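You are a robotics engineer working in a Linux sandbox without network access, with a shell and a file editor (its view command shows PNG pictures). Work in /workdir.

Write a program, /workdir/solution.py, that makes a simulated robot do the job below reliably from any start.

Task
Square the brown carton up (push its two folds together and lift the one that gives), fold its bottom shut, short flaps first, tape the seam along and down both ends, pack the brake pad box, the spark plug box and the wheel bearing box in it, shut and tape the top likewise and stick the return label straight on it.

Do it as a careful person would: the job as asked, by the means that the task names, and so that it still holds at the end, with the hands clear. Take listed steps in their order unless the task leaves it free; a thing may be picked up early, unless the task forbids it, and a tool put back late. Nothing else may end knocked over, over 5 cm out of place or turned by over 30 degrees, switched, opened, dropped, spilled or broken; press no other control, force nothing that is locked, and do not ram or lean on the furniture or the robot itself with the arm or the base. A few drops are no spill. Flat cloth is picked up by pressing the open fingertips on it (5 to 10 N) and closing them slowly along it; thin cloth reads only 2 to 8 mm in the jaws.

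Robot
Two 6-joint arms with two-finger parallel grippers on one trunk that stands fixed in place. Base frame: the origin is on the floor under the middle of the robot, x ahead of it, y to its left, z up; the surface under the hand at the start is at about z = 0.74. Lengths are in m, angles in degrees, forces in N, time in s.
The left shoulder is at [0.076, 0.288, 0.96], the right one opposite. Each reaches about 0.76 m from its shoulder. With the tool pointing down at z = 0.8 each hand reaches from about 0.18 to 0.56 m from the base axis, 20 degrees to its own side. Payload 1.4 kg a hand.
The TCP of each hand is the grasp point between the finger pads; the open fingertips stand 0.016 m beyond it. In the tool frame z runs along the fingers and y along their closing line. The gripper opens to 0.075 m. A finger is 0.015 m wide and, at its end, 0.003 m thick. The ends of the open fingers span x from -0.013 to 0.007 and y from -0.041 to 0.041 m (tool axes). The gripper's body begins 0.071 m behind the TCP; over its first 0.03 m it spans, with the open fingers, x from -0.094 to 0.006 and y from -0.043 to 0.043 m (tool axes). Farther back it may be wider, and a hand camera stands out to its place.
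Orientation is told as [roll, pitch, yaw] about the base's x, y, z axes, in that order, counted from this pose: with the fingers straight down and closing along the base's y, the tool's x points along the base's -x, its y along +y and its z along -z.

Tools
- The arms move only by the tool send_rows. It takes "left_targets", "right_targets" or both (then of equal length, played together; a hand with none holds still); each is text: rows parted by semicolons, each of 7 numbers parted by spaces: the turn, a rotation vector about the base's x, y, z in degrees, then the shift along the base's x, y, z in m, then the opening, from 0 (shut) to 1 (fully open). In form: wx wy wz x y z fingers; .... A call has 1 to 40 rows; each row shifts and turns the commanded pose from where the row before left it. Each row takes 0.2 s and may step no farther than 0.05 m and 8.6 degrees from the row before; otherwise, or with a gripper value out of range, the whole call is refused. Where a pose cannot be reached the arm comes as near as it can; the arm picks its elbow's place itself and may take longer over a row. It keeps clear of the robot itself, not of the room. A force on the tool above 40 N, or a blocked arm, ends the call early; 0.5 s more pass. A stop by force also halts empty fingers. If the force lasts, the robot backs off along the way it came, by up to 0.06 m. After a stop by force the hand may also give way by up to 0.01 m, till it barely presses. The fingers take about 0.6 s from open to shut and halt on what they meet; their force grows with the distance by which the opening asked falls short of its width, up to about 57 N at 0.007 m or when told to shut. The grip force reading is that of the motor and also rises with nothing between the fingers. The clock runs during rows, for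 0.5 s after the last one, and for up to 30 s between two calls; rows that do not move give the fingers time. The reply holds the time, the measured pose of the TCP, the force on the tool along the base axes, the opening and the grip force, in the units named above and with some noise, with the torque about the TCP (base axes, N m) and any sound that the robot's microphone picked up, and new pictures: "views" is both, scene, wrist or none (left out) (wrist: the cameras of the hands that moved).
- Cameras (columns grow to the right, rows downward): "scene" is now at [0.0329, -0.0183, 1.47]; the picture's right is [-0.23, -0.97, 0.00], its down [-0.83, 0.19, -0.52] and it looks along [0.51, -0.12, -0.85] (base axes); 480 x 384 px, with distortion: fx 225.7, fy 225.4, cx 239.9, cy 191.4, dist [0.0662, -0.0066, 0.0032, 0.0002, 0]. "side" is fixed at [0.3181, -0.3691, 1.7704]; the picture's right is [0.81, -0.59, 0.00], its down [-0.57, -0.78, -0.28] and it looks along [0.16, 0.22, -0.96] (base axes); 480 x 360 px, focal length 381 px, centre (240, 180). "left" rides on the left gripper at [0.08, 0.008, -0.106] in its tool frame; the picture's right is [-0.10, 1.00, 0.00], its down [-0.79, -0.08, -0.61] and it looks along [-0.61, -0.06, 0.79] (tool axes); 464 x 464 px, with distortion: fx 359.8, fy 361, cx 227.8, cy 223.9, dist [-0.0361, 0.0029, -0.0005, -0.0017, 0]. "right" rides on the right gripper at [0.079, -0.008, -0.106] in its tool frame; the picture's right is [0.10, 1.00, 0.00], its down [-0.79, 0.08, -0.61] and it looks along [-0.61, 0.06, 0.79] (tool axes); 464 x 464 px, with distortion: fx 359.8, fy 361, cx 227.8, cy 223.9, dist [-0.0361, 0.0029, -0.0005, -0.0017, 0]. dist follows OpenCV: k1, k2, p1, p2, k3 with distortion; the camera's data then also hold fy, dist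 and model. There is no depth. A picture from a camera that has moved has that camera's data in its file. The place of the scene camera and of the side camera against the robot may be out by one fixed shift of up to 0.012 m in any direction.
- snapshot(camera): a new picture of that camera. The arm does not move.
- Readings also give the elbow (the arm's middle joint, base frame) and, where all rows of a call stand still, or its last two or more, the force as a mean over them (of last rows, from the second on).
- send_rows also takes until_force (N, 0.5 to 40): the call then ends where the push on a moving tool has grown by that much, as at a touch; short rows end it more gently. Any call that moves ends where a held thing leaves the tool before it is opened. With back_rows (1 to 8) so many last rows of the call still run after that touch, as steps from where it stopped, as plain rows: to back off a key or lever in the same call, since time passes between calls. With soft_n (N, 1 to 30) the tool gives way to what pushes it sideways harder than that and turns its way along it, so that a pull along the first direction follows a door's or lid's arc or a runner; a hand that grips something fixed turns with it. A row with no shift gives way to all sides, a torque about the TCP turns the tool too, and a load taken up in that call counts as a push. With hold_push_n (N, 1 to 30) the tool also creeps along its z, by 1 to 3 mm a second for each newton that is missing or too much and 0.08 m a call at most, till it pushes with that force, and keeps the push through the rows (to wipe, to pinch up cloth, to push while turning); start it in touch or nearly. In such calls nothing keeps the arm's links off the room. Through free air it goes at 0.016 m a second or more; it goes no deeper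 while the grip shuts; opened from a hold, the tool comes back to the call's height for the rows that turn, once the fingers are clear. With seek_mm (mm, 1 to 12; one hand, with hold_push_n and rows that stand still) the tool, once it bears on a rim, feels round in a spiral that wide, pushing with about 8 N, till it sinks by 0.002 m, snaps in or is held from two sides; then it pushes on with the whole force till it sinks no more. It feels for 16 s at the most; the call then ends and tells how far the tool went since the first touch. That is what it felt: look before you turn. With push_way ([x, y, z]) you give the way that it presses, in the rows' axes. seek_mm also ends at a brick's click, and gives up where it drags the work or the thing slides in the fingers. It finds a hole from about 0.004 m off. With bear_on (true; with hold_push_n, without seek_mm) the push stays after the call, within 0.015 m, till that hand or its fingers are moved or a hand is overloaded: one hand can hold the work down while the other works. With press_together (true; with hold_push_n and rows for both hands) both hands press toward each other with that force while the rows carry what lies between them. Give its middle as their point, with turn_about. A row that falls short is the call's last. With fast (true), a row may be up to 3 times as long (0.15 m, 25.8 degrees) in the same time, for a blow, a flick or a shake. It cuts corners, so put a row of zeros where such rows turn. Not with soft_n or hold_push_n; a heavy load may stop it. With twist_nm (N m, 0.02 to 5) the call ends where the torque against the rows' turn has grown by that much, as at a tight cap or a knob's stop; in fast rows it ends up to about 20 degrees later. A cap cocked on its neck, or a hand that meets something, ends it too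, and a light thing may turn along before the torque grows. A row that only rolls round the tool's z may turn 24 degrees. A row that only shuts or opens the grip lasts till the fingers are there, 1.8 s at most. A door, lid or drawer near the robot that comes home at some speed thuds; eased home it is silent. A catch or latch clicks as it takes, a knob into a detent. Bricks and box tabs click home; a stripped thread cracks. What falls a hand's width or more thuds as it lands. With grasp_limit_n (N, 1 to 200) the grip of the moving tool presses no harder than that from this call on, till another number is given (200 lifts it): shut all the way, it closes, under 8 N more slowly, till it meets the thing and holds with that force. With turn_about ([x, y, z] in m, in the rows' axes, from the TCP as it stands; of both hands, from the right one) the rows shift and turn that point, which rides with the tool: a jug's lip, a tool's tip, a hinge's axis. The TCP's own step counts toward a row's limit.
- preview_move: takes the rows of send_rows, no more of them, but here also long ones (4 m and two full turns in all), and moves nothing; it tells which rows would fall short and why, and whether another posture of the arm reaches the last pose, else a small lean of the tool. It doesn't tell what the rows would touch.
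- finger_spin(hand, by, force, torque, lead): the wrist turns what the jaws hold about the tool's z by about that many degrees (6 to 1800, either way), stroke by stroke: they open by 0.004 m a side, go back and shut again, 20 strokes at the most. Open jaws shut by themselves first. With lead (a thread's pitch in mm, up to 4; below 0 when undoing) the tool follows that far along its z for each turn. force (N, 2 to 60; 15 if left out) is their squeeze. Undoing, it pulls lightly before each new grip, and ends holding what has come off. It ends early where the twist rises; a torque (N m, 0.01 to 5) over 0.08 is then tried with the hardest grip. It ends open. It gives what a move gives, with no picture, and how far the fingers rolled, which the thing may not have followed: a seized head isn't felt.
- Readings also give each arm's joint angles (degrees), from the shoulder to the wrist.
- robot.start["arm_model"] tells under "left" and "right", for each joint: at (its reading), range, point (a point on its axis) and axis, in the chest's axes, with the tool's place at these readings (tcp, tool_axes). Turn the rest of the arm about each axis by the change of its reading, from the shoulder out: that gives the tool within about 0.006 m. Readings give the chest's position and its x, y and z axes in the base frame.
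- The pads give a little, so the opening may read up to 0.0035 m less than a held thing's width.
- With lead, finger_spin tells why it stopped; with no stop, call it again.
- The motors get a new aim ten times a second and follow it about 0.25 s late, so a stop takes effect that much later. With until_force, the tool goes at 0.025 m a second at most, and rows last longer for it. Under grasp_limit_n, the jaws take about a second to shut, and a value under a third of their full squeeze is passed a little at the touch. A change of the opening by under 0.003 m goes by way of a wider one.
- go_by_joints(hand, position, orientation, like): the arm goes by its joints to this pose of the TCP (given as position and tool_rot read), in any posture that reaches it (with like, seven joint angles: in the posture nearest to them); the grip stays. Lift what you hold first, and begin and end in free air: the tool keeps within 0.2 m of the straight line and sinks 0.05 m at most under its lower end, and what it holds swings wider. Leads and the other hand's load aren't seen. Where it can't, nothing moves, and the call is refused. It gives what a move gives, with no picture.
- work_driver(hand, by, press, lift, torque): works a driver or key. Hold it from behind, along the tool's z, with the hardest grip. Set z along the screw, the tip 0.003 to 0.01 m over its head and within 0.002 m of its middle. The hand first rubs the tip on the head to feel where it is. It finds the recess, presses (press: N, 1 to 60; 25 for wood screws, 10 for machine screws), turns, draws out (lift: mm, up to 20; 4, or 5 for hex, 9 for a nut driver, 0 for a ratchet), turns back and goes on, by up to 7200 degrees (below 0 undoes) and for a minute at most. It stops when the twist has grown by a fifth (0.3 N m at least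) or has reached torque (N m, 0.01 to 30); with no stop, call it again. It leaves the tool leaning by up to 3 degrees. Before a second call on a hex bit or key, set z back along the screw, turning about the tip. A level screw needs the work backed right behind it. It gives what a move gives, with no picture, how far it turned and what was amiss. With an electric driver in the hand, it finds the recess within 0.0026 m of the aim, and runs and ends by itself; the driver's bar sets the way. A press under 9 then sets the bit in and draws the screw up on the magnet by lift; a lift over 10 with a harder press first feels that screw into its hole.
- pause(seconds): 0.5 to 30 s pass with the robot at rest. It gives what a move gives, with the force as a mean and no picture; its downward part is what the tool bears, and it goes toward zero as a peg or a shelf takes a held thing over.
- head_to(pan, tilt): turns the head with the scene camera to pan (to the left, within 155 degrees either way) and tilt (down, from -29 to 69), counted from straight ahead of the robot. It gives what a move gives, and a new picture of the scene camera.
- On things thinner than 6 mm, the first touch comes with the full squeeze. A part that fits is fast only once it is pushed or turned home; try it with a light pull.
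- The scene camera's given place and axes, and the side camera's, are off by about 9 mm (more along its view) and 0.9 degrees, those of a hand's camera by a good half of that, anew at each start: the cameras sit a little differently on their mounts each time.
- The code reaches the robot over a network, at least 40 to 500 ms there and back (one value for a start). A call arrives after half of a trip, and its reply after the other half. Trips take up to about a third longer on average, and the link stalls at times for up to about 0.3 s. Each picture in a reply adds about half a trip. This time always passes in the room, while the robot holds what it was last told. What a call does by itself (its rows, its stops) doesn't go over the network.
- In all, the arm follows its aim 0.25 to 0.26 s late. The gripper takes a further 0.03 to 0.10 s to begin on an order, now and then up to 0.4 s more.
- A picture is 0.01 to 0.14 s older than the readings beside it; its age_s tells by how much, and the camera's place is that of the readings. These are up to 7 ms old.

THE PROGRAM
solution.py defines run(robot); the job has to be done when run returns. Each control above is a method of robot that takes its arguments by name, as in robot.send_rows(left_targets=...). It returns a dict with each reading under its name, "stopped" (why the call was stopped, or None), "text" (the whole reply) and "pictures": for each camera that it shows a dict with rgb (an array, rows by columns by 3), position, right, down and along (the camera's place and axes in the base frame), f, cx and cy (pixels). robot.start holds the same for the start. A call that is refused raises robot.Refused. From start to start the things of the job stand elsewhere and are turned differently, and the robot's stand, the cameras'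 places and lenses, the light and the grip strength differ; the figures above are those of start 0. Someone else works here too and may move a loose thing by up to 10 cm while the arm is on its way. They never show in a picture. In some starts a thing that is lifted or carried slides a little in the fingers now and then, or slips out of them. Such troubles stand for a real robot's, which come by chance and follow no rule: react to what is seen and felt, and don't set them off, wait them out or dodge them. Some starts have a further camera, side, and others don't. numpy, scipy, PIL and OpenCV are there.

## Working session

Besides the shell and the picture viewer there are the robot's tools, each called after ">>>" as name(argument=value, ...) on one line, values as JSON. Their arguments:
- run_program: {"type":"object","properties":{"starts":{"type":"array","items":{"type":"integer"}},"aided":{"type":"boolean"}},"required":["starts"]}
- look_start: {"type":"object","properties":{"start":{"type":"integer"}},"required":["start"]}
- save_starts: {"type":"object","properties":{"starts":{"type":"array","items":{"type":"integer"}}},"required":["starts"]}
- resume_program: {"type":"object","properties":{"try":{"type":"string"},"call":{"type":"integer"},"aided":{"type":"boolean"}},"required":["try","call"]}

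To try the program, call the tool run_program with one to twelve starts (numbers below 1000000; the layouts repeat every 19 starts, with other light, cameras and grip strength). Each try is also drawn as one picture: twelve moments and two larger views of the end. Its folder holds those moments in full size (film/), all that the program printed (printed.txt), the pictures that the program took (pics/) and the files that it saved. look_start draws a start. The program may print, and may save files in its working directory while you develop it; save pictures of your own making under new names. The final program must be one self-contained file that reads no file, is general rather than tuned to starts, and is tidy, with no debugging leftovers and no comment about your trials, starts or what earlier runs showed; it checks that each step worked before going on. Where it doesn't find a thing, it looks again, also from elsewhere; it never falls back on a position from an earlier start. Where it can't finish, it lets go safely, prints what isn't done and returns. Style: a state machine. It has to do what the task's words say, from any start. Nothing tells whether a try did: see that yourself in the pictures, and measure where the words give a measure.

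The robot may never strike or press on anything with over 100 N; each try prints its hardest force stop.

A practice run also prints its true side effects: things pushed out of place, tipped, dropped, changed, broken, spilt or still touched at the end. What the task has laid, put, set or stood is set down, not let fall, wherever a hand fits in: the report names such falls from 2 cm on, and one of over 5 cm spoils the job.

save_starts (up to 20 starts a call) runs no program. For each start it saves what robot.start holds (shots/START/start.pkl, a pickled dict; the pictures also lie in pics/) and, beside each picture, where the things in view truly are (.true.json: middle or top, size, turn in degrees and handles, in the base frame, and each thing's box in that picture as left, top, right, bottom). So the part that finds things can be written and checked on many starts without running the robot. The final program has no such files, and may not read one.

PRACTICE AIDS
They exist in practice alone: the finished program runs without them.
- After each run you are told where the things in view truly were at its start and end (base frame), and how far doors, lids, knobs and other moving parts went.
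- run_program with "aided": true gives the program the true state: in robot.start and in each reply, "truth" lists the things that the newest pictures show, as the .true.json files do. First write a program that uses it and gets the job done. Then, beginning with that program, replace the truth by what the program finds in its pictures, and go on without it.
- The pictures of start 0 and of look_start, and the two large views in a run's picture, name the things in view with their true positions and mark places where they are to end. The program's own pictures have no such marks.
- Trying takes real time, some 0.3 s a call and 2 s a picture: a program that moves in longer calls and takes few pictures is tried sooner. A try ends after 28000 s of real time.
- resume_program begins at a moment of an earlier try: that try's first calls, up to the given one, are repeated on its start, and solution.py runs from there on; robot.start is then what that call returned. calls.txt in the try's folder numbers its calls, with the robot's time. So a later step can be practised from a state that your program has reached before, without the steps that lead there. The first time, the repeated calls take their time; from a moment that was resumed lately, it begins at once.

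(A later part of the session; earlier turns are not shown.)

>>> run_program(starts=[19,20,22,23,24,25,26,27,28,31,35,37], aided=true)

```text
start 19: the program ran to its end; ended at 1236 s after 696 calls; force stops 0; side effects: none; picture: runs/101_start19/film.png
truly, at the start (base frame, m): brown carton middle [0.495, -0.277, 0.742], turned -108.0 degrees; brake pad box middle [0.385, -0.037, 0.757], turned -60.0 degrees; brown carton inside top [0.453, -0.263, 0.828], turned -108.0 degrees; spark plug box middle [0.503, 0.131, 0.753], turned -38.0 degrees; wheel bearing box middle [0.38, 0.076, 0.752], turned 166.0 degrees; return label middle [0.585, -0.01, 0.815], turned -90.0 degrees; brown carton left bottom flap middle [0.421, -0.215, 0.749], turned to 0.0 degrees (shut 90.0, open 0.0); brown carton front bottom flap middle [0.406, -0.248, 0.742], turned to 0.0 degrees (shut 90.0, open 0.0); brown carton left wall middle [0.506, -0.244, 0.749], turned to 2.0 degrees (shut 90.0, open 0.0); brown carton back bottom flap middle [0.353, -0.409, 0.752], turned to 0.0 degrees (shut 90.0, open 0.0); brown carton back wall middle [0.442, -0.438, 0.752], turned to 178.0 degrees (shut 90.0, open 0.0); brown carton left top flap middle [0.591, -0.272, 0.749], turned to 0.0 degrees (shut 90.0, open 0.0); brown carton front top flap middle [0.584, -0.307, 0.742], turned to 0.0 degrees (shut 90.0, open 0.0); brown carton back top flap middle [0.531, -0.468, 0.752], turned to 0.0 degrees (shut 90.0, open 0.0); label feeder middle [0.611, -0.01, 0.777], turned -90.0 degrees; yellow filter element middle [0.02, 0.675, 0.769], turned 0.0 degrees
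truly, at the end (base frame, m): brake pad box middle [0.425, -0.24, 0.764], turned -51.0 degrees; spark plug box middle [0.489, -0.189, 0.76], turned -51.0 degrees; wheel bearing box middle [0.439, -0.231, 0.793], turned -142.0 degrees; return label middle [0.452, -0.155, 0.845], turned -140.0 degrees; yellow filter element middle [0.02, 0.675, 0.769], turned 0.0 degrees; clogged black filter element middle [0.12, 0.755, 0.769], turned 0.0 degrees; brown carton back wall middle [0.35, -0.236, 0.792], turned to 91.9 degrees (shut 90.0, open 0.0); brown carton back top flap middle [0.384, -0.209, 0.843], turned to 89.9 degrees (shut 90.0, open 0.0); red tape gun middle [0.486, -0.685, 0.769], turned 10.0 degrees
truly, parts that move: brown carton left bottom flap turns from 90 (shut) to 0 (open) degrees: 0 at the start, 0 to 172 on the way, 89.7 at the end; brown carton front bottom flap turns from 90 (shut) to 0 (open) degrees: 0 at the start, -0.1 to 90.6 on the way, 90 at the end; brown carton left wall turns from 90 (shut) to 0 (open) degrees: 2 at the start, 2 to 135 on the way, 88.1 at the end; brown carton back bottom flap turns from 90 (shut) to 0 (open) degrees: 0 at the start, -12.9 to 90.4 on the way, 90 at the end; brown carton back wall turns from 90 (shut) to 0 (open) degrees: 178 at the start, 45 to 178 on the way, 91.9 at the end; brown carton left top flap turns from 90 (shut) to 0 (open) degrees: 0 at the start, -0.2 to 172 on the way, 93.1 at the end; brown carton front top flap turns from 90 (shut) to 0 (open) degrees: 0 at the start, -13.2 to 90.3 on the way, 90.3 at the end; brown carton back top flap turns from 90 (shut) to 0 (open) degrees: 0 at the start, -0.3 to 90.6 on the way, 89.9 at the end
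Trouble in pack: the spark box is not where it was ['pick_box:2025', 'box_close_by:1164', 'close_by:1160'].
Trouble in pack: the hand missed the spark box ['step:2180', 'pack:2087', 'pick_box:2030'].
The label lies 1 degrees off the seam.

start 20: the program ran to its end; ended at 1176 s after 600 calls; force stops 1, the hardest at 40 N; side effects: none; picture: runs/101_start20/film.png
truly, at the start (base frame, m): brown carton middle [0.377, -0.145, 0.742], turned -86.0 degrees; brake pad box middle [0.348, 0.084, 0.757], turned -105.0 degrees; brown carton inside top [0.332, -0.148, 0.828], turned -86.0 degrees; spark plug box middle [0.363, 0.253, 0.753], turned 142.0 degrees; wheel bearing box middle [0.492, 0.275, 0.752], turned -176.0 degrees; return label middle [0.535, 0.14, 0.815], turned -90.0 degrees; brown carton left bottom flap middle [0.285, -0.116, 0.749], turned to 0.0 degrees (shut 90.0, open 0.0); brown carton left wall middle [0.375, -0.11, 0.749], turned to 2.0 degrees (shut 90.0, open 0.0); brown carton front bottom flap middle [0.283, -0.151, 0.742], turned to 0.0 degrees (shut 90.0, open 0.0); brown carton left top flap middle [0.464, -0.104, 0.749], turned to 0.0 degrees (shut 90.0, open 0.0); brown carton front top flap middle [0.47, -0.139, 0.742], turned to 0.0 degrees (shut 90.0, open 0.0); brown carton back bottom flap middle [0.294, -0.32, 0.752], turned to 0.0 degrees (shut 90.0, open 0.0); brown carton back wall middle [0.388, -0.314, 0.752], turned to 178.0 degrees (shut 90.0, open 0.0); brown carton back top flap middle [0.482, -0.308, 0.752], turned to 0.0 degrees (shut 90.0, open 0.0); label feeder middle [0.561, 0.14, 0.777], turned -90.0 degrees
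truly, at the end (base frame, m): brake pad box middle [0.431, -0.24, 0.764], turned -51.0 degrees; spark plug box middle [0.492, -0.191, 0.76], turned 131.0 degrees; wheel bearing box middle [0.439, -0.236, 0.793], turned -140.0 degrees; return label middle [0.461, -0.155, 0.845], turned -139.0 degrees; red tape gun middle [0.423, -0.532, 0.769], turned 11.0 degrees; brown carton back wall middle [0.355, -0.241, 0.792], turned to 89.8 degrees (shut 90.0, open 0.0); brown carton back top flap middle [0.389, -0.214, 0.843], turned to 89.9 degrees (shut 90.0, open 0.0)
truly, parts that move: brown carton left bottom flap turns from 90 (shut) to 0 (open) degrees: 0 at the start, 0 to 172 on the way, 89.7 at the end; brown carton left wall turns from 90 (shut) to 0 (open) degrees: 2 at the start, 2 to 135 on the way, 90.2 at the end; brown carton front bottom flap turns from 90 (shut) to 0 (open) degrees: 0 at the start, 0 to 90.6 on the way, 90 at the end; brown carton left top flap turns from 90 (shut) to 0 (open) degrees: 0 at the start, -0.4 to 172 on the way, 93.5 at the end; brown carton front top flap turns from 90 (shut) to 0 (open) degrees: 0 at the start, -12.9 to 90.3 on the way, 90.2 at the end; brown carton back bottom flap turns from 90 (shut) to 0 (open) degrees: 0 at the start, -13.4 to 90.4 on the way, 90 at the end; brown carton back wall turns from 90 (shut) to 0 (open) degrees: 178 at the start, 45 to 178 on the way, 89.8 at the end; brown carton back top flap turns from 90 (shut) to 0 (open) degrees: 0 at the start, -1.2 to 90.3 on the way, 89.9 at the end
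Trouble in take_gun: a move was cut short: stopped in row 1 (right hand): the force on the tool passed its lim
The label lies 0 degrees off the seam.

start 22: the program ran to its end; ended at 714 s after 398 calls; force stops 0; side effects: none; picture: runs/101_start22/film.png
truly, at the start (base frame, m): brown carton middle [0.46, -0.21, 0.742], turned -90.0 degrees; brake pad box middle [0.412, 0.026, 0.757], turned -8.0 degrees; brown carton inside top [0.415, -0.21, 0.828], turned -90.0 degrees; spark plug box middle [0.346, 0.133, 0.753], turned 139.0 degrees; wheel bearing box middle [0.501, 0.193, 0.752], turned 81.0 degrees; return label middle [0.585, 0.04, 0.815], turned -90.0 degrees; brown carton left bottom flap middle [0.37, -0.175, 0.749], turned to 0.0 degrees (shut 90.0, open 0.0); brown carton front bottom flap middle [0.366, -0.21, 0.742], turned to 0.0 degrees (shut 90.0, open 0.0); brown carton left wall middle [0.46, -0.175, 0.749], turned to 2.0 degrees (shut 90.0, open 0.0); brown carton back bottom flap middle [0.366, -0.38, 0.752], turned to 0.0 degrees (shut 90.0, open 0.0); brown carton back wall middle [0.46, -0.38, 0.752], turned to 178.0 degrees (shut 90.0, open 0.0); brown carton left top flap middle [0.55, -0.175, 0.749], turned to 0.0 degrees (shut 90.0, open 0.0); brown carton front top flap middle [0.554, -0.21, 0.742], turned to 0.0 degrees (shut 90.0, open 0.0); brown carton back top flap middle [0.554, -0.38, 0.752], turned to 0.0 degrees (shut 90.0, open 0.0); label feeder middle [0.611, 0.04, 0.777], turned -90.0 degrees
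truly, at the end (base frame, m): brown carton middle [0.44, -0.095, 0.792], turned -85.0 degrees; brake pad box middle [0.332, -0.156, 0.764], turned -85.0 degrees; brown carton inside top [0.353, -0.103, 0.748], turned -85.0 degrees; spark plug box middle [0.411, -0.156, 0.76], turned 95.0 degrees; wheel bearing box middle [0.501, 0.193, 0.752], turned 81.0 degrees; return label middle [0.585, 0.04, 0.815], turned -90.0 degrees; red tape gun middle [0.406, -0.672, 0.769], turned 35.0 degrees; brown carton right top flap middle [0.364, -0.227, 0.882], turned to -0.1 degrees (shut 90.0, open 0.0); brown carton right wall middle [0.364, -0.227, 0.792], turned to 87.8 degrees (shut 90.0, open 0.0)
truly, parts that move: brown carton left bottom flap turns from 90 (shut) to 0 (open) degrees: 0 at the start, 0 to 172 on the way, 89.9 at the end; brown carton front bottom flap turns from 90 (shut) to 0 (open) degrees: 0 at the start, -1.5 to 90.5 on the way, 90.2 at the end; brown carton left wall turns from 90 (shut) to 0 (open) degrees: 2 at the start, 2 to 135 on the way, 87.8 at the end; brown carton back bottom flap turns from 90 (shut) to 0 (open) degrees: 0 at the start, -12.9 to 90.4 on the way, 90.2 at the end; brown carton back wall turns from 90 (shut) to 0 (open) degrees: 178 at the start, 45 to 178 on the way, 92.2 at the end; brown carton left top flap turns from 90 (shut) to 0 (open) degrees: 0 at the start, 0 to 0.1 on the way, 0.1 at the end; brown carton front top flap turns from 90 (shut) to 0 (open) degrees: 0 at the start, -12.9 to 9 on the way, 1.3 at the end; brown carton back top flap turns from 90 (shut) to 0 (open) degrees: 0 at the start, -0.3 to 2 on the way, 1.2 at the end
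Trouble in pack: the bearing box is not where it was ['pick_box:2025', 'box_close_by:1164', 'close_by:1160'].
Trouble in pack: the bearing box is not where it was ['pick_box:2025', 'box_close_by:1164', 'close_by:1160'].
Trouble in pack: the bearing box is not where it was ['pick_box:2025', 'box_close_by:1164', 'close_by:1160'].
Trouble in pack: the bearing box is not where it was ['pick_box:2025', 'box_close_by:1164', 'close_by:1160'].
Trouble in pack: the bearing box is not where it was ['pick_box:2025', 'box_close_by:1164', 'close_by:1160'].

start 23: the program ran to its end; ended at 245 s after 143 calls; force stops 0; side effects: none; picture: runs/101_start23/film.png
truly, at the start (base frame, m): brown carton middle [0.366, -0.155, 0.742], turned -63.0 degrees; brake pad box middle [0.253, 0.168, 0.757], turned 168.0 degrees; brown carton inside top [0.327, -0.175, 0.828], turned -63.0 degrees; spark plug box middle [0.25, 0.041, 0.753], turned 7.0 degrees; wheel bearing box middle [0.393, 0.299, 0.752], turned -56.0 degrees; return label middle [0.388, 0.151, 0.815], turned -119.0 degrees; brown carton left bottom flap middle [0.27, -0.164, 0.749], turned to 0.0 degrees (shut 90.0, open 0.0); brown carton left wall middle [0.35, -0.123, 0.749], turned to 2.0 degrees (shut 90.0, open 0.0); brown carton front bottom flap middle [0.283, -0.197, 0.742], turned to 0.0 degrees (shut 90.0, open 0.0); brown carton left top flap middle [0.43, -0.082, 0.749], turned to 0.0 degrees (shut 90.0, open 0.0); brown carton front top flap middle [0.45, -0.112, 0.742], turned to 0.0 degrees (shut 90.0, open 0.0); label feeder middle [0.411, 0.138, 0.777], turned -119.0 degrees; brown carton back bottom flap middle [0.36, -0.349, 0.752], turned to 0.0 degrees (shut 90.0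, open 0.0); brown carton back wall middle [0.444, -0.306, 0.752], turned to 178.0 degrees (shut 90.0, open 0.0); brown carton back top flap middle [0.527, -0.263, 0.752], turned to 0.0 degrees (shut 90.0, open 0.0)
truly, at the end (base frame, m): brown carton middle [0.366, -0.155, 0.742], turned -63.0 degrees; brake pad box middle [0.29, 0.219, 0.757], turned 170.0 degrees; brown carton inside top [0.327, -0.175, 0.828], turned -63.0 degrees; spark plug box middle [0.265, 0.323, 0.753], turned 66.0 degrees; wheel bearing box middle [0.393, 0.299, 0.752], turned -56.0 degrees; return label middle [0.388, 0.151, 0.815], turned -119.0 degrees; red tape gun middle [0.395, -0.55, 0.769], turned -2.0 degrees; brown carton back bottom flap middle [0.36, -0.349, 0.752], turned to 0.0 degrees (shut 90.0, open 0.0); brown carton back wall middle [0.444, -0.306, 0.752], turned to 178.0 degrees (shut 90.0, open 0.0)
truly, parts that move: brown carton left bottom flap turns from 90 (shut) to 0 (open) degrees: 0 at the start, 0 to 0 on the way, 0 at the end; brown carton left wall turns from 90 (shut) to 0 (open) degrees: 2 at the start, 2 to 2 on the way, 2 at the end; brown carton front bottom flap turns from 90 (shut) to 0 (open) degrees: 0 at the start, 0 to 0 on the way, 0 at the end; brown carton left top flap turns from 90 (shut) to 0 (open) degrees: 0 at the start, 0 to 0 on the way, 0 at the end; brown carton front top flap turns from 90 (shut) to 0 (open) degrees: 0 at the start, 0 to 0 on the way, 0 at the end; brown carton back bottom flap turns from 90 (shut) to 0 (open) degrees: 0 at the start, 0 to 0 on the way, 0 at the end; brown carton back wall turns from 90 (shut) to 0 (open) degrees: 178 at the start, 178 to 178 on the way, 178 at the end; brown carton back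 top flap turns from 90 (shut) to 0 (open) degrees: 0 at the start, 0 to 0 on the way, 0 at the end

start 24: the program ran to its end; ended at 468 s after 215 calls; force stops 0; side effects: none; picture: runs/101_start24/film.png
truly, at the start (base frame, m): brown carton middle [0.475, -0.131, 0.742], turned -92.0 degrees; brake pad box middle [0.388, 0.066, 0.757], turned -92.0 degrees; brown carton inside top [0.43, -0.13, 0.828], turned -92.0 degrees; spark plug box middle [0.406, 0.234, 0.753], turned 169.0 degrees; wheel bearing box middle [0.521, 0.213, 0.752], turned 134.0 degrees; return label middle [0.48, 0.088, 0.815], turned -105.0 degrees; brown carton left bottom flap middle [0.386, -0.094, 0.749], turned to 0.0 degrees (shut 90.0, open 0.0); brown carton front bottom flap middle [0.381, -0.129, 0.742], turned to 0.0 degrees (shut 90.0, open 0.0); label feeder middle [0.505, 0.081, 0.777], turned -105.0 degrees; brown carton left wall middle [0.476, -0.096, 0.749], turned to 2.0 degrees (shut 90.0, open 0.0); brown carton back bottom flap middle [0.376, -0.298, 0.752], turned to 0.0 degrees (shut 90.0, open 0.0); brown carton back wall middle [0.47, -0.301, 0.752], turned to 178.0 degrees (shut 90.0, open 0.0); brown carton left top flap middle [0.566, -0.099, 0.749], turned to 0.0 degrees (shut 90.0, open 0.0); brown carton front top flap middle [0.569, -0.134, 0.742], turned to 0.0 degrees (shut 90.0, open 0.0); brown carton back top flap middle [0.564, -0.304, 0.752], turned to 0.0 degrees (shut 90.0, open 0.0)
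truly, at the end (base frame, m): brown carton middle [0.309, -0.121, 0.742], turned -91.0 degrees; brake pad box middle [0.347, 0.12, 0.757], turned -91.0 degrees; brown carton inside top [0.264, -0.121, 0.828], turned -91.0 degrees; spark plug box middle [0.406, 0.234, 0.753], turned 169.0 degrees; wheel bearing box middle [0.521, 0.213, 0.752], turned 134.0 degrees; return label middle [0.48, 0.088, 0.815], turned -105.0 degrees; brown carton right bottom flap middle [0.217, -0.304, 0.8], turned to -1.3 degrees (shut 90.0, open 0.0); brown carton back bottom flap middle [0.214, -0.243, 0.863], turned to 1.0 degrees (shut 90.0, open 0.0); brown carton back wall middle [0.308, -0.244, 0.863], turned to 136.2 degrees (shut 90.0, open 0.0); red tape gun middle [0.429, -0.66, 0.769], turned 35.0 degrees; brown carton back top flap middle [0.402, -0.245, 0.863], turned to 0.0 degrees (shut 90.0, open 0.0)
truly, parts that move: brown carton left bottom flap turns from 90 (shut) to 0 (open) degrees: 0 at the start, 0 to 0 on the way, 0 at the end; brown carton front bottom flap turns from 90 (shut) to 0 (open) degrees: 0 at the start, 0 to 1.7 on the way, 0.5 at the end; brown carton left wall turns from 90 (shut) to 0 (open) degrees: 2 at the start, 2 to 135 on the way, 43.8 at the end; brown carton back bottom flap turns from 90 (shut) to 0 (open) degrees: 0 at the start, -12.6 to 3.1 on the way, 1 at the end; brown carton back wall turns from 90 (shut) to 0 (open) degrees: 178 at the start, 45 to 178 on the way, 136.2 at the end; brown carton left top flap turns from 90 (shut) to 0 (open) degrees: 0 at the start, -0.9 to 0 on the way, -0.8 at the end; brown carton front top flap turns from 90 (shut) to 0 (open) degrees: 0 at the start, 0 to 2.8 on the way, 1 at the end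; brown carton back top flap turns from 90 (shut) to 0 (open) degrees: 0 at the start, 0 to 0 on the way, 0 at the end
Trouble in stand_up: a move was cut short: stopped in row 33 (left hand): the arm was blocked (arm near the ot
Trouble in stand_up: a move was cut short: out of reach ['carry_by_flap:1550', 'follow:2358', 'follow:311'].
Trouble in recover: the carton is not seen as it should be ['see_carton:1375', 'seek:1351', 'carton:1287'].
Trouble in recover: the carton is not seen as it should be ['see_carton:1375', 'seek:1351', 'carton:1287'].
Trouble in recover: the carton is not seen as it should be ['see_carton:1375', 'seek:1351', 'carton:1287'].
Trouble in recover: the carton is not seen as it should be ['see_carton:1375', 'seek:1351', 'carton:1287'].

start 25: the program ran to its end; ended at 722 s after 360 calls; force stops 2, the hardest at 40 N; side effects: none; picture: runs/101_start25/film.png
truly, at the start (base frame, m): brown carton middle [0.46, -0.11, 0.742], turned -90.0 degrees; brake pad box middle [0.331, 0.242, 0.757], turned -91.0 degrees; brown carton inside top [0.415, -0.11, 0.828], turned -90.0 degrees; spark plug box middle [0.457, 0.072, 0.753], turned 173.0 degrees; wheel bearing box middle [0.469, 0.172, 0.752], turned 96.0 degrees; return label middle [0.585, 0.14, 0.815], turned -90.0 degrees; brown carton front bottom flap middle [0.366, -0.11, 0.742], turned to 0.0 degrees (shut 90.0, open 0.0); brown carton left bottom flap middle [0.37, -0.075, 0.749], turned to 0.0 degrees (shut 90.0, open 0.0); brown carton back bottom flap middle [0.366, -0.28, 0.752], turned to 0.0 degrees (shut 90.0, open 0.0); brown carton left wall middle [0.46, -0.075, 0.749], turned to 2.0 degrees (shut 90.0, open 0.0); brown carton back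 wall middle [0.46, -0.28, 0.752], turned to 178.0 degrees (shut 90.0, open 0.0); brown carton left top flap middle [0.55, -0.075, 0.749], turned to 0.0 degrees (shut 90.0, open 0.0); brown carton front top flap middle [0.554, -0.11, 0.742], turned to 0.0 degrees (shut 90.0, open 0.0); brown carton back top flap middle [0.554, -0.28, 0.752], turned to 0.0 degrees (shut 90.0, open 0.0); label feeder middle [0.611, 0.14, 0.777], turned -90.0 degrees
truly, at the end (base frame, m): brown carton middle [0.267, -0.131, 0.876], turned -46.0 degrees; brake pad box middle [0.331, 0.242, 0.757], turned -91.0 degrees; brown carton inside top [0.329, -0.071, 0.921], turned -46.0 degrees; spark plug box middle [0.499, 0.305, 0.753], turned 173.0 degrees; wheel bearing box middle [0.469, 0.172, 0.752], turned 96.0 degrees; return label middle [0.585, 0.14, 0.815], turned -90.0 degrees; red tape gun middle [0.442, -0.645, 0.769], turned 38.0 degrees; brown carton front bottom flap middle [0.27, -0.128, 0.97], turned to 6.1 degrees (shut 90.0, open 0.0)
truly, parts that move: brown carton front bottom flap turns from 90 (shut) to 0 (open) degrees: 0 at the start, -1.5 to 17.9 on the way, 6.1 at the end; brown carton left bottom flap turns from 90 (shut) to 0 (open) degrees: 0 at the start, 0 to 172 on the way, 93.2 at the end; brown carton back bottom flap turns from 90 (shut) to 0 (open) degrees: 0 at the start, -13.5 to 90.4 on the way, 36.7 at the end; brown carton left wall turns from 90 (shut) to 0 (open) degrees: 2 at the start, 2 to 134.5 on the way, 87.7 at the end; brown carton back wall turns from 90 (shut) to 0 (open) degrees: 178 at the start, 45.5 to 178 on the way, 92.3 at the end; brown carton left top flap turns from 90 (shut) to 0 (open) degrees: 0 at the start, 0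 to 1.1 on the way, 1.1 at the end; brown carton front top flap turns from 90 (shut) to 0 (open) degrees: 0 at the start, -2.9 to 7.2 on the way, 0.8 at the end; brown carton back top flap turns from 90 (shut) to 0 (open) degrees: 0 at the start, -4.8 to 3.1 on the way, 1.2 at the end
Trouble in tape: no tape comes off the roll ['step:2180', 'tape:1917', 'roll_on_wall:1901'].
Trouble in take_gun: a move was cut short: stopped in row 1 (right hand): the force on the tool passed its lim
Trouble in take_gun: a move was cut short: stopped in row 1 (right hand): the force on the tool passed its lim
Trouble in tape: the carton gives way to the roller ['step:2180', 'tape:1917', 'roll_on_wall:1897'].
Trouble in tape: the carton gives way to the roller ['step:2180', 'tape:1917', 'roll_on_wall:1897'].

start 26: the program ran to its end; ended at 1678 s after 757 calls; force stops 0; side effects: none; picture: runs/101_start26/film.png
truly, at the start (base frame, m): brake pad box middle [0.333, 0.076, 0.757], turned -160.0 degrees; brown carton inside top [0.421, -0.282, 0.828], turned -1.0 degrees; spark plug box middle [0.406, -0.046, 0.753], turned -172.0 degrees; wheel bearing box middle [0.523, 0.172, 0.752], turned -165.0 degrees; return label middle [0.578, -0.013, 0.815], turned -103.0 degrees; brown carton left wall middle [0.387, -0.236, 0.749], turned to 2.0 degrees (shut 90.0, open 0.0); brown carton left bottom flap middle [0.385, -0.326, 0.749], turned to 0.0 degrees (shut 90.0, open 0.0); brown carton left top flap middle [0.389, -0.147, 0.749], turned to 0.0 degrees (shut 90.0, open 0.0); brown carton front bottom flap middle [0.42, -0.331, 0.742], turned to 0.0 degrees (shut 90.0, open 0.0); brown carton front top flap middle [0.424, -0.143, 0.742], turned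 to 0.0 degrees (shut 90.0, open 0.0); brown carton back wall middle [0.592, -0.241, 0.752], turned to 178.0 degrees (shut 90.0, open 0.0); brown carton back bottom flap middle [0.59, -0.335, 0.752], turned to 0.0 degrees (shut 90.0, open 0.0); brown carton back top flap middle [0.594, -0.147, 0.752], turned to 0.0 degrees (shut 90.0, open 0.0); label feeder middle [0.603, -0.019, 0.777], turned -103.0 degrees; red tape gun middle [0.484, -0.561, 0.769], turned -15.0 degrees
truly, at the end (base frame, m): brake pad box middle [0.412, -0.249, 0.764], turned 127.0 degrees; brown carton inside top [0.402, -0.193, 0.748], turned -54.0 degrees; spark plug box middle [0.476, -0.209, 0.76], turned 125.0 degrees; wheel bearing box middle [0.425, -0.249, 0.793], turned -144.0 degrees; return label middle [0.435, -0.174, 0.845], turned -143.0 degrees; red tape gun middle [0.456, -0.554, 0.769], turned -14.0 degrees; brown carton back wall middle [0.335, -0.25, 0.792], turned to 92.3 degrees (shut 90.0, open 0.0); brown carton back top flap middle [0.37, -0.224, 0.843], turned to 89.8 degrees (shut 90.0, open 0.0); brown carton back bottom flap middle [0.37, -0.224, 0.742], turned to 90.0 degrees (shut 90.0, open 0.0); brown carton front top flap middle [0.437, -0.168, 0.843], turned to 90.2 degrees (shut 90.0, open 0.0); brown carton left top flap middle [0.358, -0.131, 0.836], turned to 94.4 degrees (shut 90.0, open 0.0); brown carton left bottom flap middle [0.359, -0.131, 0.745], turned to 89.7 degrees (shut 90.0, open 0.0)
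truly, parts that move: brown carton left wall turns from 90 (shut) to 0 (open) degrees: 2 at the start, 2 to 135 on the way, 87.7 at the end; brown carton left bottom flap turns from 90 (shut) to 0 (open) degrees: 0 at the start, 0 to 172 on the way, 89.7 at the end; brown carton left top flap turns from 90 (shut) to 0 (open) degrees: 0 at the start, 0 to 172 on the way, 94.4 at the end; brown carton front bottom flap turns from 90 (shut) to 0 (open) degrees: 0 at the start, 0 to 90.5 on the way, 90 at the end; brown carton front top flap turns from 90 (shut) to 0 (open) degrees: 0 at the start, -13.2 to 90.3 on the way, 90.2 at the end; brown carton back wall turns from 90 (shut) to 0 (open) degrees: 178 at the start, 45 to 178 on the way, 92.3 at the end; brown carton back bottom flap turns from 90 (shut) to 0 (open) degrees: 0 at the start, -13 to 90.4 on the way, 90 at the end; brown carton back top flap turns from 90 (shut) to 0 (open) degrees: 0 at the start, -0.5 to 90.4 on the way, 89.8 at the end
Trouble in take_gun: a move was cut short: stopped in row 19 (left hand): the arm was blocked; the commanded p
The label lies 0 degrees off the seam.

start 27: the program ran to its end; ended at 793 s after 345 calls; force stops 0; side effects: rt carton right is still touched; picture: runs/101_start27/film.png
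truly, at the start (base frame, m): brown carton middle [0.458, -0.1, 0.742], turned -86.0 degrees; brake pad box middle [0.36, 0.302, 0.757], turned 61.0 degrees; brown carton inside top [0.414, -0.104, 0.828], turned -86.0 degrees; spark plug box middle [0.486, 0.095, 0.753], turned 81.0 degrees; wheel bearing box middle [0.501, 0.352, 0.752], turned -76.0 degrees; return label middle [0.609, 0.167, 0.815], turned -84.0 degrees; brown carton left bottom flap middle [0.366, -0.072, 0.749], turned to 0.0 degrees (shut 90.0, open 0.0); brown carton front bottom flap middle [0.365, -0.107, 0.742], turned to 0.0 degrees (shut 90.0, open 0.0); brown carton left wall middle [0.456, -0.065, 0.749], turned to 2.0 degrees (shut 90.0, open 0.0); brown carton back bottom flap middle [0.377, -0.277, 0.752], turned to 0.0 degrees (shut 90.0, open 0.0); label feeder middle [0.635, 0.17, 0.777], turned -84.0 degrees; brown carton back wall middle [0.471, -0.27, 0.752], turned to 178.0 degrees (shut 90.0, open 0.0); brown carton left top flap middle [0.545, -0.059, 0.749], turned to 0.0 degrees (shut 90.0, open 0.0); brown carton front top flap middle [0.552, -0.093, 0.742], turned to 0.0 degrees (shut 90.0, open 0.0); brown carton back top flap middle [0.564, -0.263, 0.752], turned to 0.0 degrees (shut 90.0, open 0.0)
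truly, at the end (base frame, m): brown carton middle [0.293, -0.158, 0.876], turned -89.0 degrees; brake pad box middle [0.36, 0.302, 0.757], turned 61.0 degrees; brown carton inside top [0.38, -0.156, 0.921], turned -89.0 degrees; spark plug box middle [0.486, 0.095, 0.753], turned 81.0 degrees; wheel bearing box middle [0.501, 0.352, 0.752], turned -76.0 degrees; return label middle [0.609, 0.167, 0.815], turned -84.0 degrees; brown carton right wall middle [0.383, -0.281, 0.876], turned to 87.8 degrees (shut 90.0, open 0.0); brown carton right bottom flap middle [0.383, -0.238, 0.92], turned to 94.2 degrees (shut 90.0, open 0.0); brown carton right top flap middle [0.383, -0.281, 0.787], turned to -0.0 degrees (shut 90.0, open 0.0); brown carton left bottom flap middle [0.377, -0.081, 0.921], turned to 93.5 degrees (shut 90.0, open 0.0); brown carton front bottom flap middle [0.336, -0.157, 0.927], turned to 90.2 degrees (shut 90.0, open 0.0); brown carton front top flap middle [0.294, -0.158, 0.783], turned to 0.6 degrees (shut 90.0, open 0.0); brown carton left wall middle [0.377, -0.037, 0.876], turned to 87.8 degrees (shut 90.0, open 0.0); brown carton back bottom flap middle [0.424, -0.161, 0.927], turned to 90.3 degrees (shut 90.0, open 0.0); brown carton back wall middle [0.467, -0.16, 0.876], turned to 92.2 degrees (shut 90.0, open 0.0); brown carton back top flap middle [0.466, -0.16, 0.783], turned to 0.9 degrees (shut 90.0, open 0.0)
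truly, parts that move: brown carton left bottom flap turns from 90 (shut) to 0 (open) degrees: 0 at the start, 0 to 172 on the way, 93.5 at the end; brown carton front bottom flap turns from 90 (shut) to 0 (open) degrees: 0 at the start, -1.4 to 90.6 on the way, 90.2 at the end; brown carton left wall turns from 90 (shut) to 0 (open) degrees: 2 at the start, 2 to 135 on the way, 87.8 at the end; brown carton back bottom flap turns from 90 (shut) to 0 (open) degrees: 0 at the start, -13 to 90.4 on the way, 90.3 at the end; brown carton back wall turns from 90 (shut) to 0 (open) degrees: 178 at the start, 45 to 178 on the way, 92.2 at the end; brown carton left top flap turns from 90 (shut) to 0 (open) degrees: 0 at the start, 0 to 0 on the way, 0 at the end; brown carton front top flap turns from 90 (shut) to 0 (open) degrees: 0 at the start, -0.5 to 6.6 on the way, 0.6 at the end; brown carton back top flap turns from 90 (shut) to 0 (open) degrees: 0 at the start, -0.5 to 2.1 on the way, 0.9 at the end
Trouble in tape_end: a move was cut short: stopped in row 10 (left hand): the arm was blocked (hand on somethi
Trouble in recover: a move was cut short: out of reach ['travel:421', 'follow:2358', 'follow:311'].
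Trouble in check_tape: the tape does not lie all along the seam and down both ends ['run:2293', 'step:2180', '
Trouble in turn_over: a move was cut short: out of reach ['carry:1502', 'follow:2358', 'follow:311'].
Trouble in recover: a move was cut short: out of reach ['back_out:444', 'follow:2358', 'follow:311'].
Trouble in recover: a move was cut short: out of reach ['back_out:444', 'follow:2358', 'follow:311'].

start 28: the program ran to its end; ended at 943 s after 503 calls; force stops 0; side effects: none; picture: runs/101_start28/film.png
truly, at the start (base frame, m): brown carton middle [0.381, -0.05, 0.742], turned -73.0 degrees; brake pad box middle [0.358, 0.217, 0.757], turned 103.0 degrees; brown carton inside top [0.339, -0.063, 0.828], turned -73.0 degrees; spark plug box middle [0.482, 0.168, 0.753], turned -20.0 degrees; wheel bearing box middle [0.496, 0.331, 0.752], turned 87.0 degrees; return label middle [0.623, 0.158, 0.815], turned -75.0 degrees; brown carton left bottom flap middle [0.285, -0.042, 0.749], turned to 0.0 degrees (shut 90.0, open 0.0); brown carton front bottom flap middle [0.291, -0.077, 0.742], turned to 0.0 degrees (shut 90.0, open 0.0); brown carton left wall middle [0.371, -0.016, 0.749], turned to 2.0 degrees (shut 90.0, open 0.0); brown carton back bottom flap middle [0.341, -0.239, 0.752], turned to 0.0 degrees (shut 90.0, open 0.0); brown carton left top flap middle [0.457, 0.01, 0.749], turned to 0.0 degrees (shut 90.0, open 0.0); brown carton back wall middle [0.431, -0.212, 0.752], turned to 178.0 degrees (shut 90.0, open 0.0); brown carton front top flap middle [0.471, -0.022, 0.742], turned to 0.0 degrees (shut 90.0, open 0.0); brown carton back top flap middle [0.521, -0.185, 0.752], turned to 0.0 degrees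 (shut 90.0, open 0.0); label feeder middle [0.649, 0.165, 0.777], turned -75.0 degrees
truly, at the end (base frame, m): brown carton middle [0.323, -0.144, 0.876], turned -75.0 degrees; brake pad box middle [0.358, 0.217, 0.757], turned 103.0 degrees; brown carton inside top [0.407, -0.121, 0.921], turned -75.0 degrees; spark plug box middle [0.355, 0.392, 0.753], turned -11.0 degrees; wheel bearing box middle [0.496, 0.331, 0.752], turned 87.0 degrees; return label middle [0.623, 0.158, 0.815], turned -75.0 degrees; red tape gun middle [0.453, -0.648, 0.769], turned 40.0 degrees; brown carton right bottom flap middle [0.426, -0.196, 0.921], turned to 92.3 degrees (shut 90.0, open 0.0)
truly, parts that move: brown carton left bottom flap turns from 90 (shut) to 0 (open) degrees: 0 at the start, 0 to 172 on the way, 91.6 at the end; brown carton front bottom flap turns from 90 (shut) to 0 (open) degrees: 0 at the start, -0.4 to 90.5 on the way, 90.2 at the end; brown carton left wall turns from 90 (shut) to 0 (open) degrees: 2 at the start, 2 to 135 on the way, 91.1 at the end; brown carton back bottom flap turns from 90 (shut) to 0 (open) degrees: 0 at the start, -13.3 to 90.4 on the way, 90.3 at the end; brown carton left top flap turns from 90 (shut) to 0 (open) degrees: 0 at the start, -1.4 to 7.6 on the way, -1.4 at the end; brown carton back wall turns from 90 (shut) to 0 (open) degrees: 178 at the start, 45 to 178 on the way, 88.9 at the end; brown carton front top flap turns from 90 (shut) to 0 (open) degrees: 0 at the start, -5.3 to 2.9 on the way, -0.8 at the end; brown carton back top flap turns from 90 (shut) to 0 (open) degrees: 0 at the start, -0.2 to 17.5 on the way, 6.4 at the end
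Trouble in turn_over: the hand missed the flap ['step:2180', 'turn_over:1998', 'carry_by_flap:1548'].
Trouble in pack: a move was cut short: stopped in row 5 (left hand): the arm was blocked; the commanded pose i
Trouble in pack: a move was cut short: stopped in row 4 (left hand): the arm was blocked; the commanded pose i
Trouble in pack: a move was cut short: stopped in row 4 (left hand): the arm was blocked; the commanded pose i
Trouble in pack: a move was cut short: stopped in row 4 (left hand): the arm was blocked; the commanded pose i

start 31: the program ran to its end; ended at 154 s after 95 calls; force stops 0; side effects: rt label feed is still touched; rt plugs is still touched; picture: runs/101_start31/film.png
truly, at the start (base frame, m): brown carton middle [0.358, -0.171, 0.742], turned -95.0 degrees; brake pad box middle [0.252, 0.195, 0.757], turned -88.0 degrees; brown carton inside top [0.314, -0.168, 0.828], turned -95.0 degrees; spark plug box middle [0.276, 0.029, 0.753], turned 32.0 degrees; wheel bearing box middle [0.387, 0.202, 0.752], turned 152.0 degrees; return label middle [0.485, 0.09, 0.815], turned -90.0 degrees; label feeder middle [0.511, 0.09, 0.777], turned -90.0 degrees; brown carton left bottom flap middle [0.271, -0.129, 0.749], turned to 0.0 degrees (shut 90.0, open 0.0); brown carton front bottom flap middle [0.264, -0.164, 0.742], turned to 0.0 degrees (shut 90.0, open 0.0); brown carton left wall middle [0.361, -0.136, 0.749], turned to 2.0 degrees (shut 90.0, open 0.0); brown carton back bottom flap middle [0.251, -0.333, 0.752], turned to 0.0 degrees (shut 90.0, open 0.0); brown carton left top flap middle [0.451, -0.144, 0.749], turned to 0.0 degrees (shut 90.0, open 0.0); brown carton back wall middle [0.344,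 -0.341, 0.752], turned to 178.0 degrees (shut 90.0, open 0.0); brown carton front top flap middle [0.452, -0.179, 0.742], turned to 0.0 degrees (shut 90.0, open 0.0); brown carton back top flap middle [0.438, -0.348, 0.752], turned to 0.0 degrees (shut 90.0, open 0.0)
truly, at the end (base frame, m): brown carton middle [0.358, -0.171, 0.742], turned -95.0 degrees; brake pad box middle [0.252, 0.195, 0.757], turned -88.0 degrees; brown carton inside top [0.314, -0.168, 0.828], turned -95.0 degrees; spark plug box middle [0.432, 0.15, 0.821], turned 65.0 degrees; wheel bearing box middle [0.387, 0.202, 0.752], turned 152.0 degrees; return label middle [0.552, 0.132, 0.814], turned -97.0 degrees; label feeder middle [0.512, 0.09, 0.777], turned -90.0 degrees; brown carton left top flap middle [0.451, -0.144, 0.749], turned to 0.0 degrees (shut 90.0, open 0.0); brown carton left wall middle [0.361, -0.136, 0.749], turned to 2.0 degrees (shut 90.0, open 0.0); brown carton left bottom flap middle [0.271, -0.129, 0.749], turned to 0.0 degrees (shut 90.0, open 0.0); brown carton front top flap middle [0.452, -0.179, 0.742], turned to 0.0 degrees (shut 90.0, open 0.0); red tape gun middle [0.384, -0.581, 0.769], turned 10.0 degrees; brown carton back bottom flap middle [0.251, -0.333, 0.752], turned to 0.0 degrees (shut 90.0, open 0.0); brown carton right wall middle [0.341, -0.376, 0.745], turned to 2.0 degrees (shut 90.0, open 0.0); brown carton front bottom flap middle [0.264, -0.164, 0.742], turned to 0.0 degrees (shut 90.0, open 0.0); brown carton back wall middle [0.344, -0.341, 0.752], turned to 178.0 degrees (shut 90.0, open 0.0)
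truly, parts that move: brown carton left bottom flap turns from 90 (shut) to 0 (open) degrees: 0 at the start, 0 to 0 on the way, 0 at the end; brown carton front bottom flap turns from 90 (shut) to 0 (open) degrees: 0 at the start, 0 to 0 on the way, 0 at the end; brown carton left wall turns from 90 (shut) to 0 (open) degrees: 2 at the start, 2 to 2 on the way, 2 at the end; brown carton back bottom flap turns from 90 (shut) to 0 (open) degrees: 0 at the start, 0 to 0 on the way, 0 at the end; brown carton left top flap turns from 90 (shut) to 0 (open) degrees: 0 at the start, 0 to 0 on the way, 0 at the end; brown carton back wall turns from 90 (shut) to 0 (open) degrees: 178 at the start, 178 to 178 on the way, 178 at the end; brown carton front top flap turns from 90 (shut) to 0 (open) degrees: 0 at the start, 0 to 0 on the way, 0 at the end; brown carton back top flap turns from 90 (shut) to 0 (open) degrees: 0 at the start, 0 to 0 on the way, 0 at the end
Trouble in clear: the hand missed the spark box ['clear:1616', 'free_box:2016', 'pick_box:2030'].
Trouble in clear: a move was cut short: stopped in row 2 (left hand): the arm was blocked (hand on something o
Trouble in recover: a move was cut short: stopped in row 1 (left hand): the arm was blocked (hand on something
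Trouble in recover: a move was cut short: stopped in row 2 (left hand): the arm was blocked (hand on something
Trouble in recover: a move was cut short: stopped in row 2 (left hand): the arm was blocked (hand on something
Trouble in recover: a move was cut short: stopped in row 3 (left hand): the arm was blocked (hand on something

start 35: the program ran to its end; ended at 273 s after 137 calls; force stops 5, the hardest at 44 N; side effects: none; picture: runs/101_start35/film.png
truly, at the start (base frame, m): brown carton middle [0.299, -0.129, 0.742], turned -89.0 degrees; brake pad box middle [0.262, 0.127, 0.757], turned -100.0 degrees; brown carton inside top [0.254, -0.13, 0.828], turned -89.0 degrees; spark plug box middle [0.351, 0.101, 0.753], turned -76.0 degrees; wheel bearing box middle [0.299, 0.265, 0.752], turned 106.0 degrees; return label middle [0.392, 0.258, 0.815], turned -91.0 degrees; label feeder middle [0.418, 0.257, 0.777], turned -91.0 degrees; brown carton left wall middle [0.298, -0.094, 0.749], turned to 2.0 degrees (shut 90.0, open 0.0); brown carton left bottom flap middle [0.208, -0.096, 0.749], turned to 0.0 degrees (shut 90.0, open 0.0); brown carton front bottom flap middle [0.205, -0.131, 0.742], turned to 0.0 degrees (shut 90.0, open 0.0); brown carton left top flap middle [0.388, -0.092, 0.749], turned to 0.0 degrees (shut 90.0, open 0.0); brown carton front top flap middle [0.392, -0.127, 0.742], turned to 0.0 degrees (shut 90.0, open 0.0); brown carton back wall middle [0.302, -0.299, 0.752], turned to 178.0 degrees (shut 90.0, open 0.0); brown carton back bottom flap middle [0.208, -0.301, 0.752], turned to 0.0 degrees (shut 90.0, open 0.0); brown carton back top flap middle [0.396, -0.297, 0.752], turned to 0.0 degrees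 (shut 90.0, open 0.0)
truly, at the end (base frame, m): brake pad box middle [0.262, 0.127, 0.757], turned -100.0 degrees; brown carton inside top [0.254, -0.13, 0.828], turned -89.0 degrees; spark plug box middle [0.351, 0.101, 0.753], turned -76.0 degrees; wheel bearing box middle [0.3, 0.273, 0.752], turned 107.0 degrees; return label middle [0.392, 0.257, 0.815], turned -90.0 degrees; brown carton back bottom flap middle [0.208, -0.301, 0.752], turned to 0.0 degrees (shut 90.0, open 0.0); red tape gun middle [0.429, -0.656, 0.769], turned 35.0 degrees; brown carton back wall middle [0.302, -0.299, 0.752], turned to 178.0 degrees (shut 90.0, open 0.0); brown carton back top flap middle [0.396, -0.297, 0.752], turned to 0.0 degrees (shut 90.0, open 0.0); label feeder middle [0.418, 0.257, 0.777], turned -90.0 degrees
truly, parts that move: brown carton left wall turns from 90 (shut) to 0 (open) degrees: 2 at the start, 2 to 2 on the way, 2 at the end; brown carton left bottom flap turns from 90 (shut) to 0 (open) degrees: 0 at the start, 0 to 0 on the way, 0 at the end; brown carton front bottom flap turns from 90 (shut) to 0 (open) degrees: 0 at the start, 0 to 0 on the way, 0 at the end; brown carton left top flap turns from 90 (shut) to 0 (open) degrees: 0 at the start, 0 to 0 on the way, 0 at the end; brown carton front top flap turns from 90 (shut) to 0 (open) degrees: 0 at the start, 0 to 0 on the way, 0 at the end; brown carton back wall turns from 90 (shut) to 0 (open) degrees: 178 at the start, 178 to 178 on the way, 178 at the end; brown carton back bottom flap turns from 90 (shut) to 0 (open) degrees: 0 at the start, 0 to 0 on the way, 0 at the end; brown carton back top flap turns from 90 (shut) to 0 (open) degrees: 0 at the start, 0 to 0 on the way, 0 at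 the end
Trouble in clear: a move was cut short: stopped in row 1 (left hand): the force on the tool passed its limit a
Trouble in clear: a move was cut short: stopped in row 1 (left hand): the force on the tool passed its limit a
Trouble in clear: a move was cut short: stopped in row 2 (left hand): the force on the tool passed its limit a
Trouble in clear: a move was cut short: stopped in row 1 (left hand): the force on the tool passed its limit a
Trouble in clear: a move was cut short: stopped in row 1 (left hand): the force on the tool passed its limit a

start 37: the program ran to its end; ended at 357 s after 186 calls; force stops 0; side effects: rt carton is still touched; picture: runs/101_start37/film.png
truly, at the start (base frame, m): brown carton middle [0.463, -0.12, 0.742], turned -85.0 degrees; brake pad box middle [0.399, 0.042, 0.757], turned 2.0 degrees; brown carton inside top [0.418, -0.124, 0.828], turned -85.0 degrees; spark plug box middle [0.508, 0.119, 0.753], turned -89.0 degrees; wheel bearing box middle [0.5, 0.221, 0.752], turned 119.0 degrees; return label middle [0.592, 0.144, 0.815], turned -93.0 degrees; brown carton left bottom flap middle [0.37, -0.093, 0.749], turned to 0.0 degrees (shut 90.0, open 0.0); brown carton front bottom flap middle [0.369, -0.128, 0.742], turned to 0.0 degrees (shut 90.0, open 0.0); brown carton left wall middle [0.46, -0.085, 0.749], turned to 2.0 degrees (shut 90.0, open 0.0); brown carton back bottom flap middle [0.384, -0.298, 0.752], turned to 0.0 degrees (shut 90.0, open 0.0); brown carton back wall middle [0.477, -0.29, 0.752], turned to 178.0 degrees (shut 90.0, open 0.0); brown carton left top flap middle [0.549, -0.078, 0.749], turned to 0.0 degrees (shut 90.0, open 0.0); brown carton front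 top flap middle [0.556, -0.112, 0.742], turned to 0.0 degrees (shut 90.0, open 0.0); brown carton back top flap middle [0.571, -0.282, 0.752], turned to 0.0 degrees (shut 90.0, open 0.0); label feeder middle [0.618, 0.142, 0.777], turned -93.0 degrees
truly, at the end (base frame, m): brown carton middle [0.187, -0.249, 0.813], turned -90.0 degrees; brake pad box middle [0.4, 0.101, 0.757], turned 2.0 degrees; brown carton inside top [0.239, -0.249, 0.895], turned -90.0 degrees; spark plug box middle [0.375, 0.244, 0.753], turned -93.0 degrees; wheel bearing box middle [0.5, 0.221, 0.752], turned 119.0 degrees; return label middle [0.592, 0.144, 0.815], turned -93.0 degrees; brown carton right bottom flap middle [0.186, -0.437, 0.917], turned to -0.0 degrees (shut 90.0, open 0.0); brown carton back bottom flap middle [0.232, -0.383, 0.948], turned to 0.7 degrees (shut 90.0, open 0.0); brown carton right wall middle [0.232, -0.437, 0.839], turned to 37.7 degrees (shut 90.0, open 0.0); brown carton back wall middle [0.28, -0.383, 0.867], turned to 142.3 degrees (shut 90.0, open 0.0); brown carton right top flap middle [0.278, -0.437, 0.762], turned to 0.4 degrees (shut 90.0, open 0.0); brown carton front bottom flap middle [0.139, -0.249, 0.893], turned to -0.8 degrees (shut 90.0, open 0.0); brown carton back top flap middle [0.327, -0.383, 0.786], turned to 0.1 degrees (shut 90.0, open 0.0); brown carton left bottom flap middle [0.189, -0.196, 0.918], turned to 1.4 degrees (shut 90.0, open 0.0); red tape gun middle [0.405, -0.67, 0.769], turned 34.0 degrees; brown carton left wall middle [0.235, -0.195, 0.841], turned to 37.7 degrees (shut 90.0, open 0.0)
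truly, parts that move: brown carton left bottom flap turns from 90 (shut) to 0 (open) degrees: 0 at the start, 0 to 2.3 on the way, 1.4 at the end; brown carton front bottom flap turns from 90 (shut) to 0 (open) degrees: 0 at the start, -1.2 to 1.7 on the way, -0.8 at the end; brown carton left wall turns from 90 (shut) to 0 (open) degrees: 2 at the start, 2 to 135 on the way, 37.7 at the end; brown carton back bottom flap turns from 90 (shut) to 0 (open) degrees: 0 at the start, -13.3 to 1.6 on the way, 0.7 at the end; brown carton back wall turns from 90 (shut) to 0 (open) degrees: 178 at the start, 45 to 178 on the way, 142.3 at the end; brown carton left top flap turns from 90 (shut) to 0 (open) degrees: 0 at the start, -1.1 to 0.6 on the way, 0.6 at the end; brown carton front top flap turns from 90 (shut) to 0 (open) degrees: 0 at the start, 0 to 8.1 on the way, 0.8 at the end; brown carton back top flap turns from 90 (shut) to 0 (open) degrees: 0 at the start, 0 to 0.1 on the way, 0.1 at the end
Trouble in clear: the brake box is not where it was ['pick_box:2025', 'box_close_by:1164', 'close_by:1160'].
Trouble in stand_up: a move was cut short: out of reach ['grip:328', 'follow:2358', 'follow:311'].
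Trouble in stand_up: the thing that the hands came for has been moved ['stand_up:1711', 'carry_by_flap:1544', 
Trouble in recover: the carton is not seen as it should be ['see_carton:1375', 'seek:1351', 'carton:1287'].
Trouble in recover: the carton is not seen as it should be ['see_carton:1375', 'seek:1351', 'carton:1287'].
Trouble in recover: the carton is not seen as it should be ['see_carton:1375', 'seek:1351', 'carton:1287'].
```

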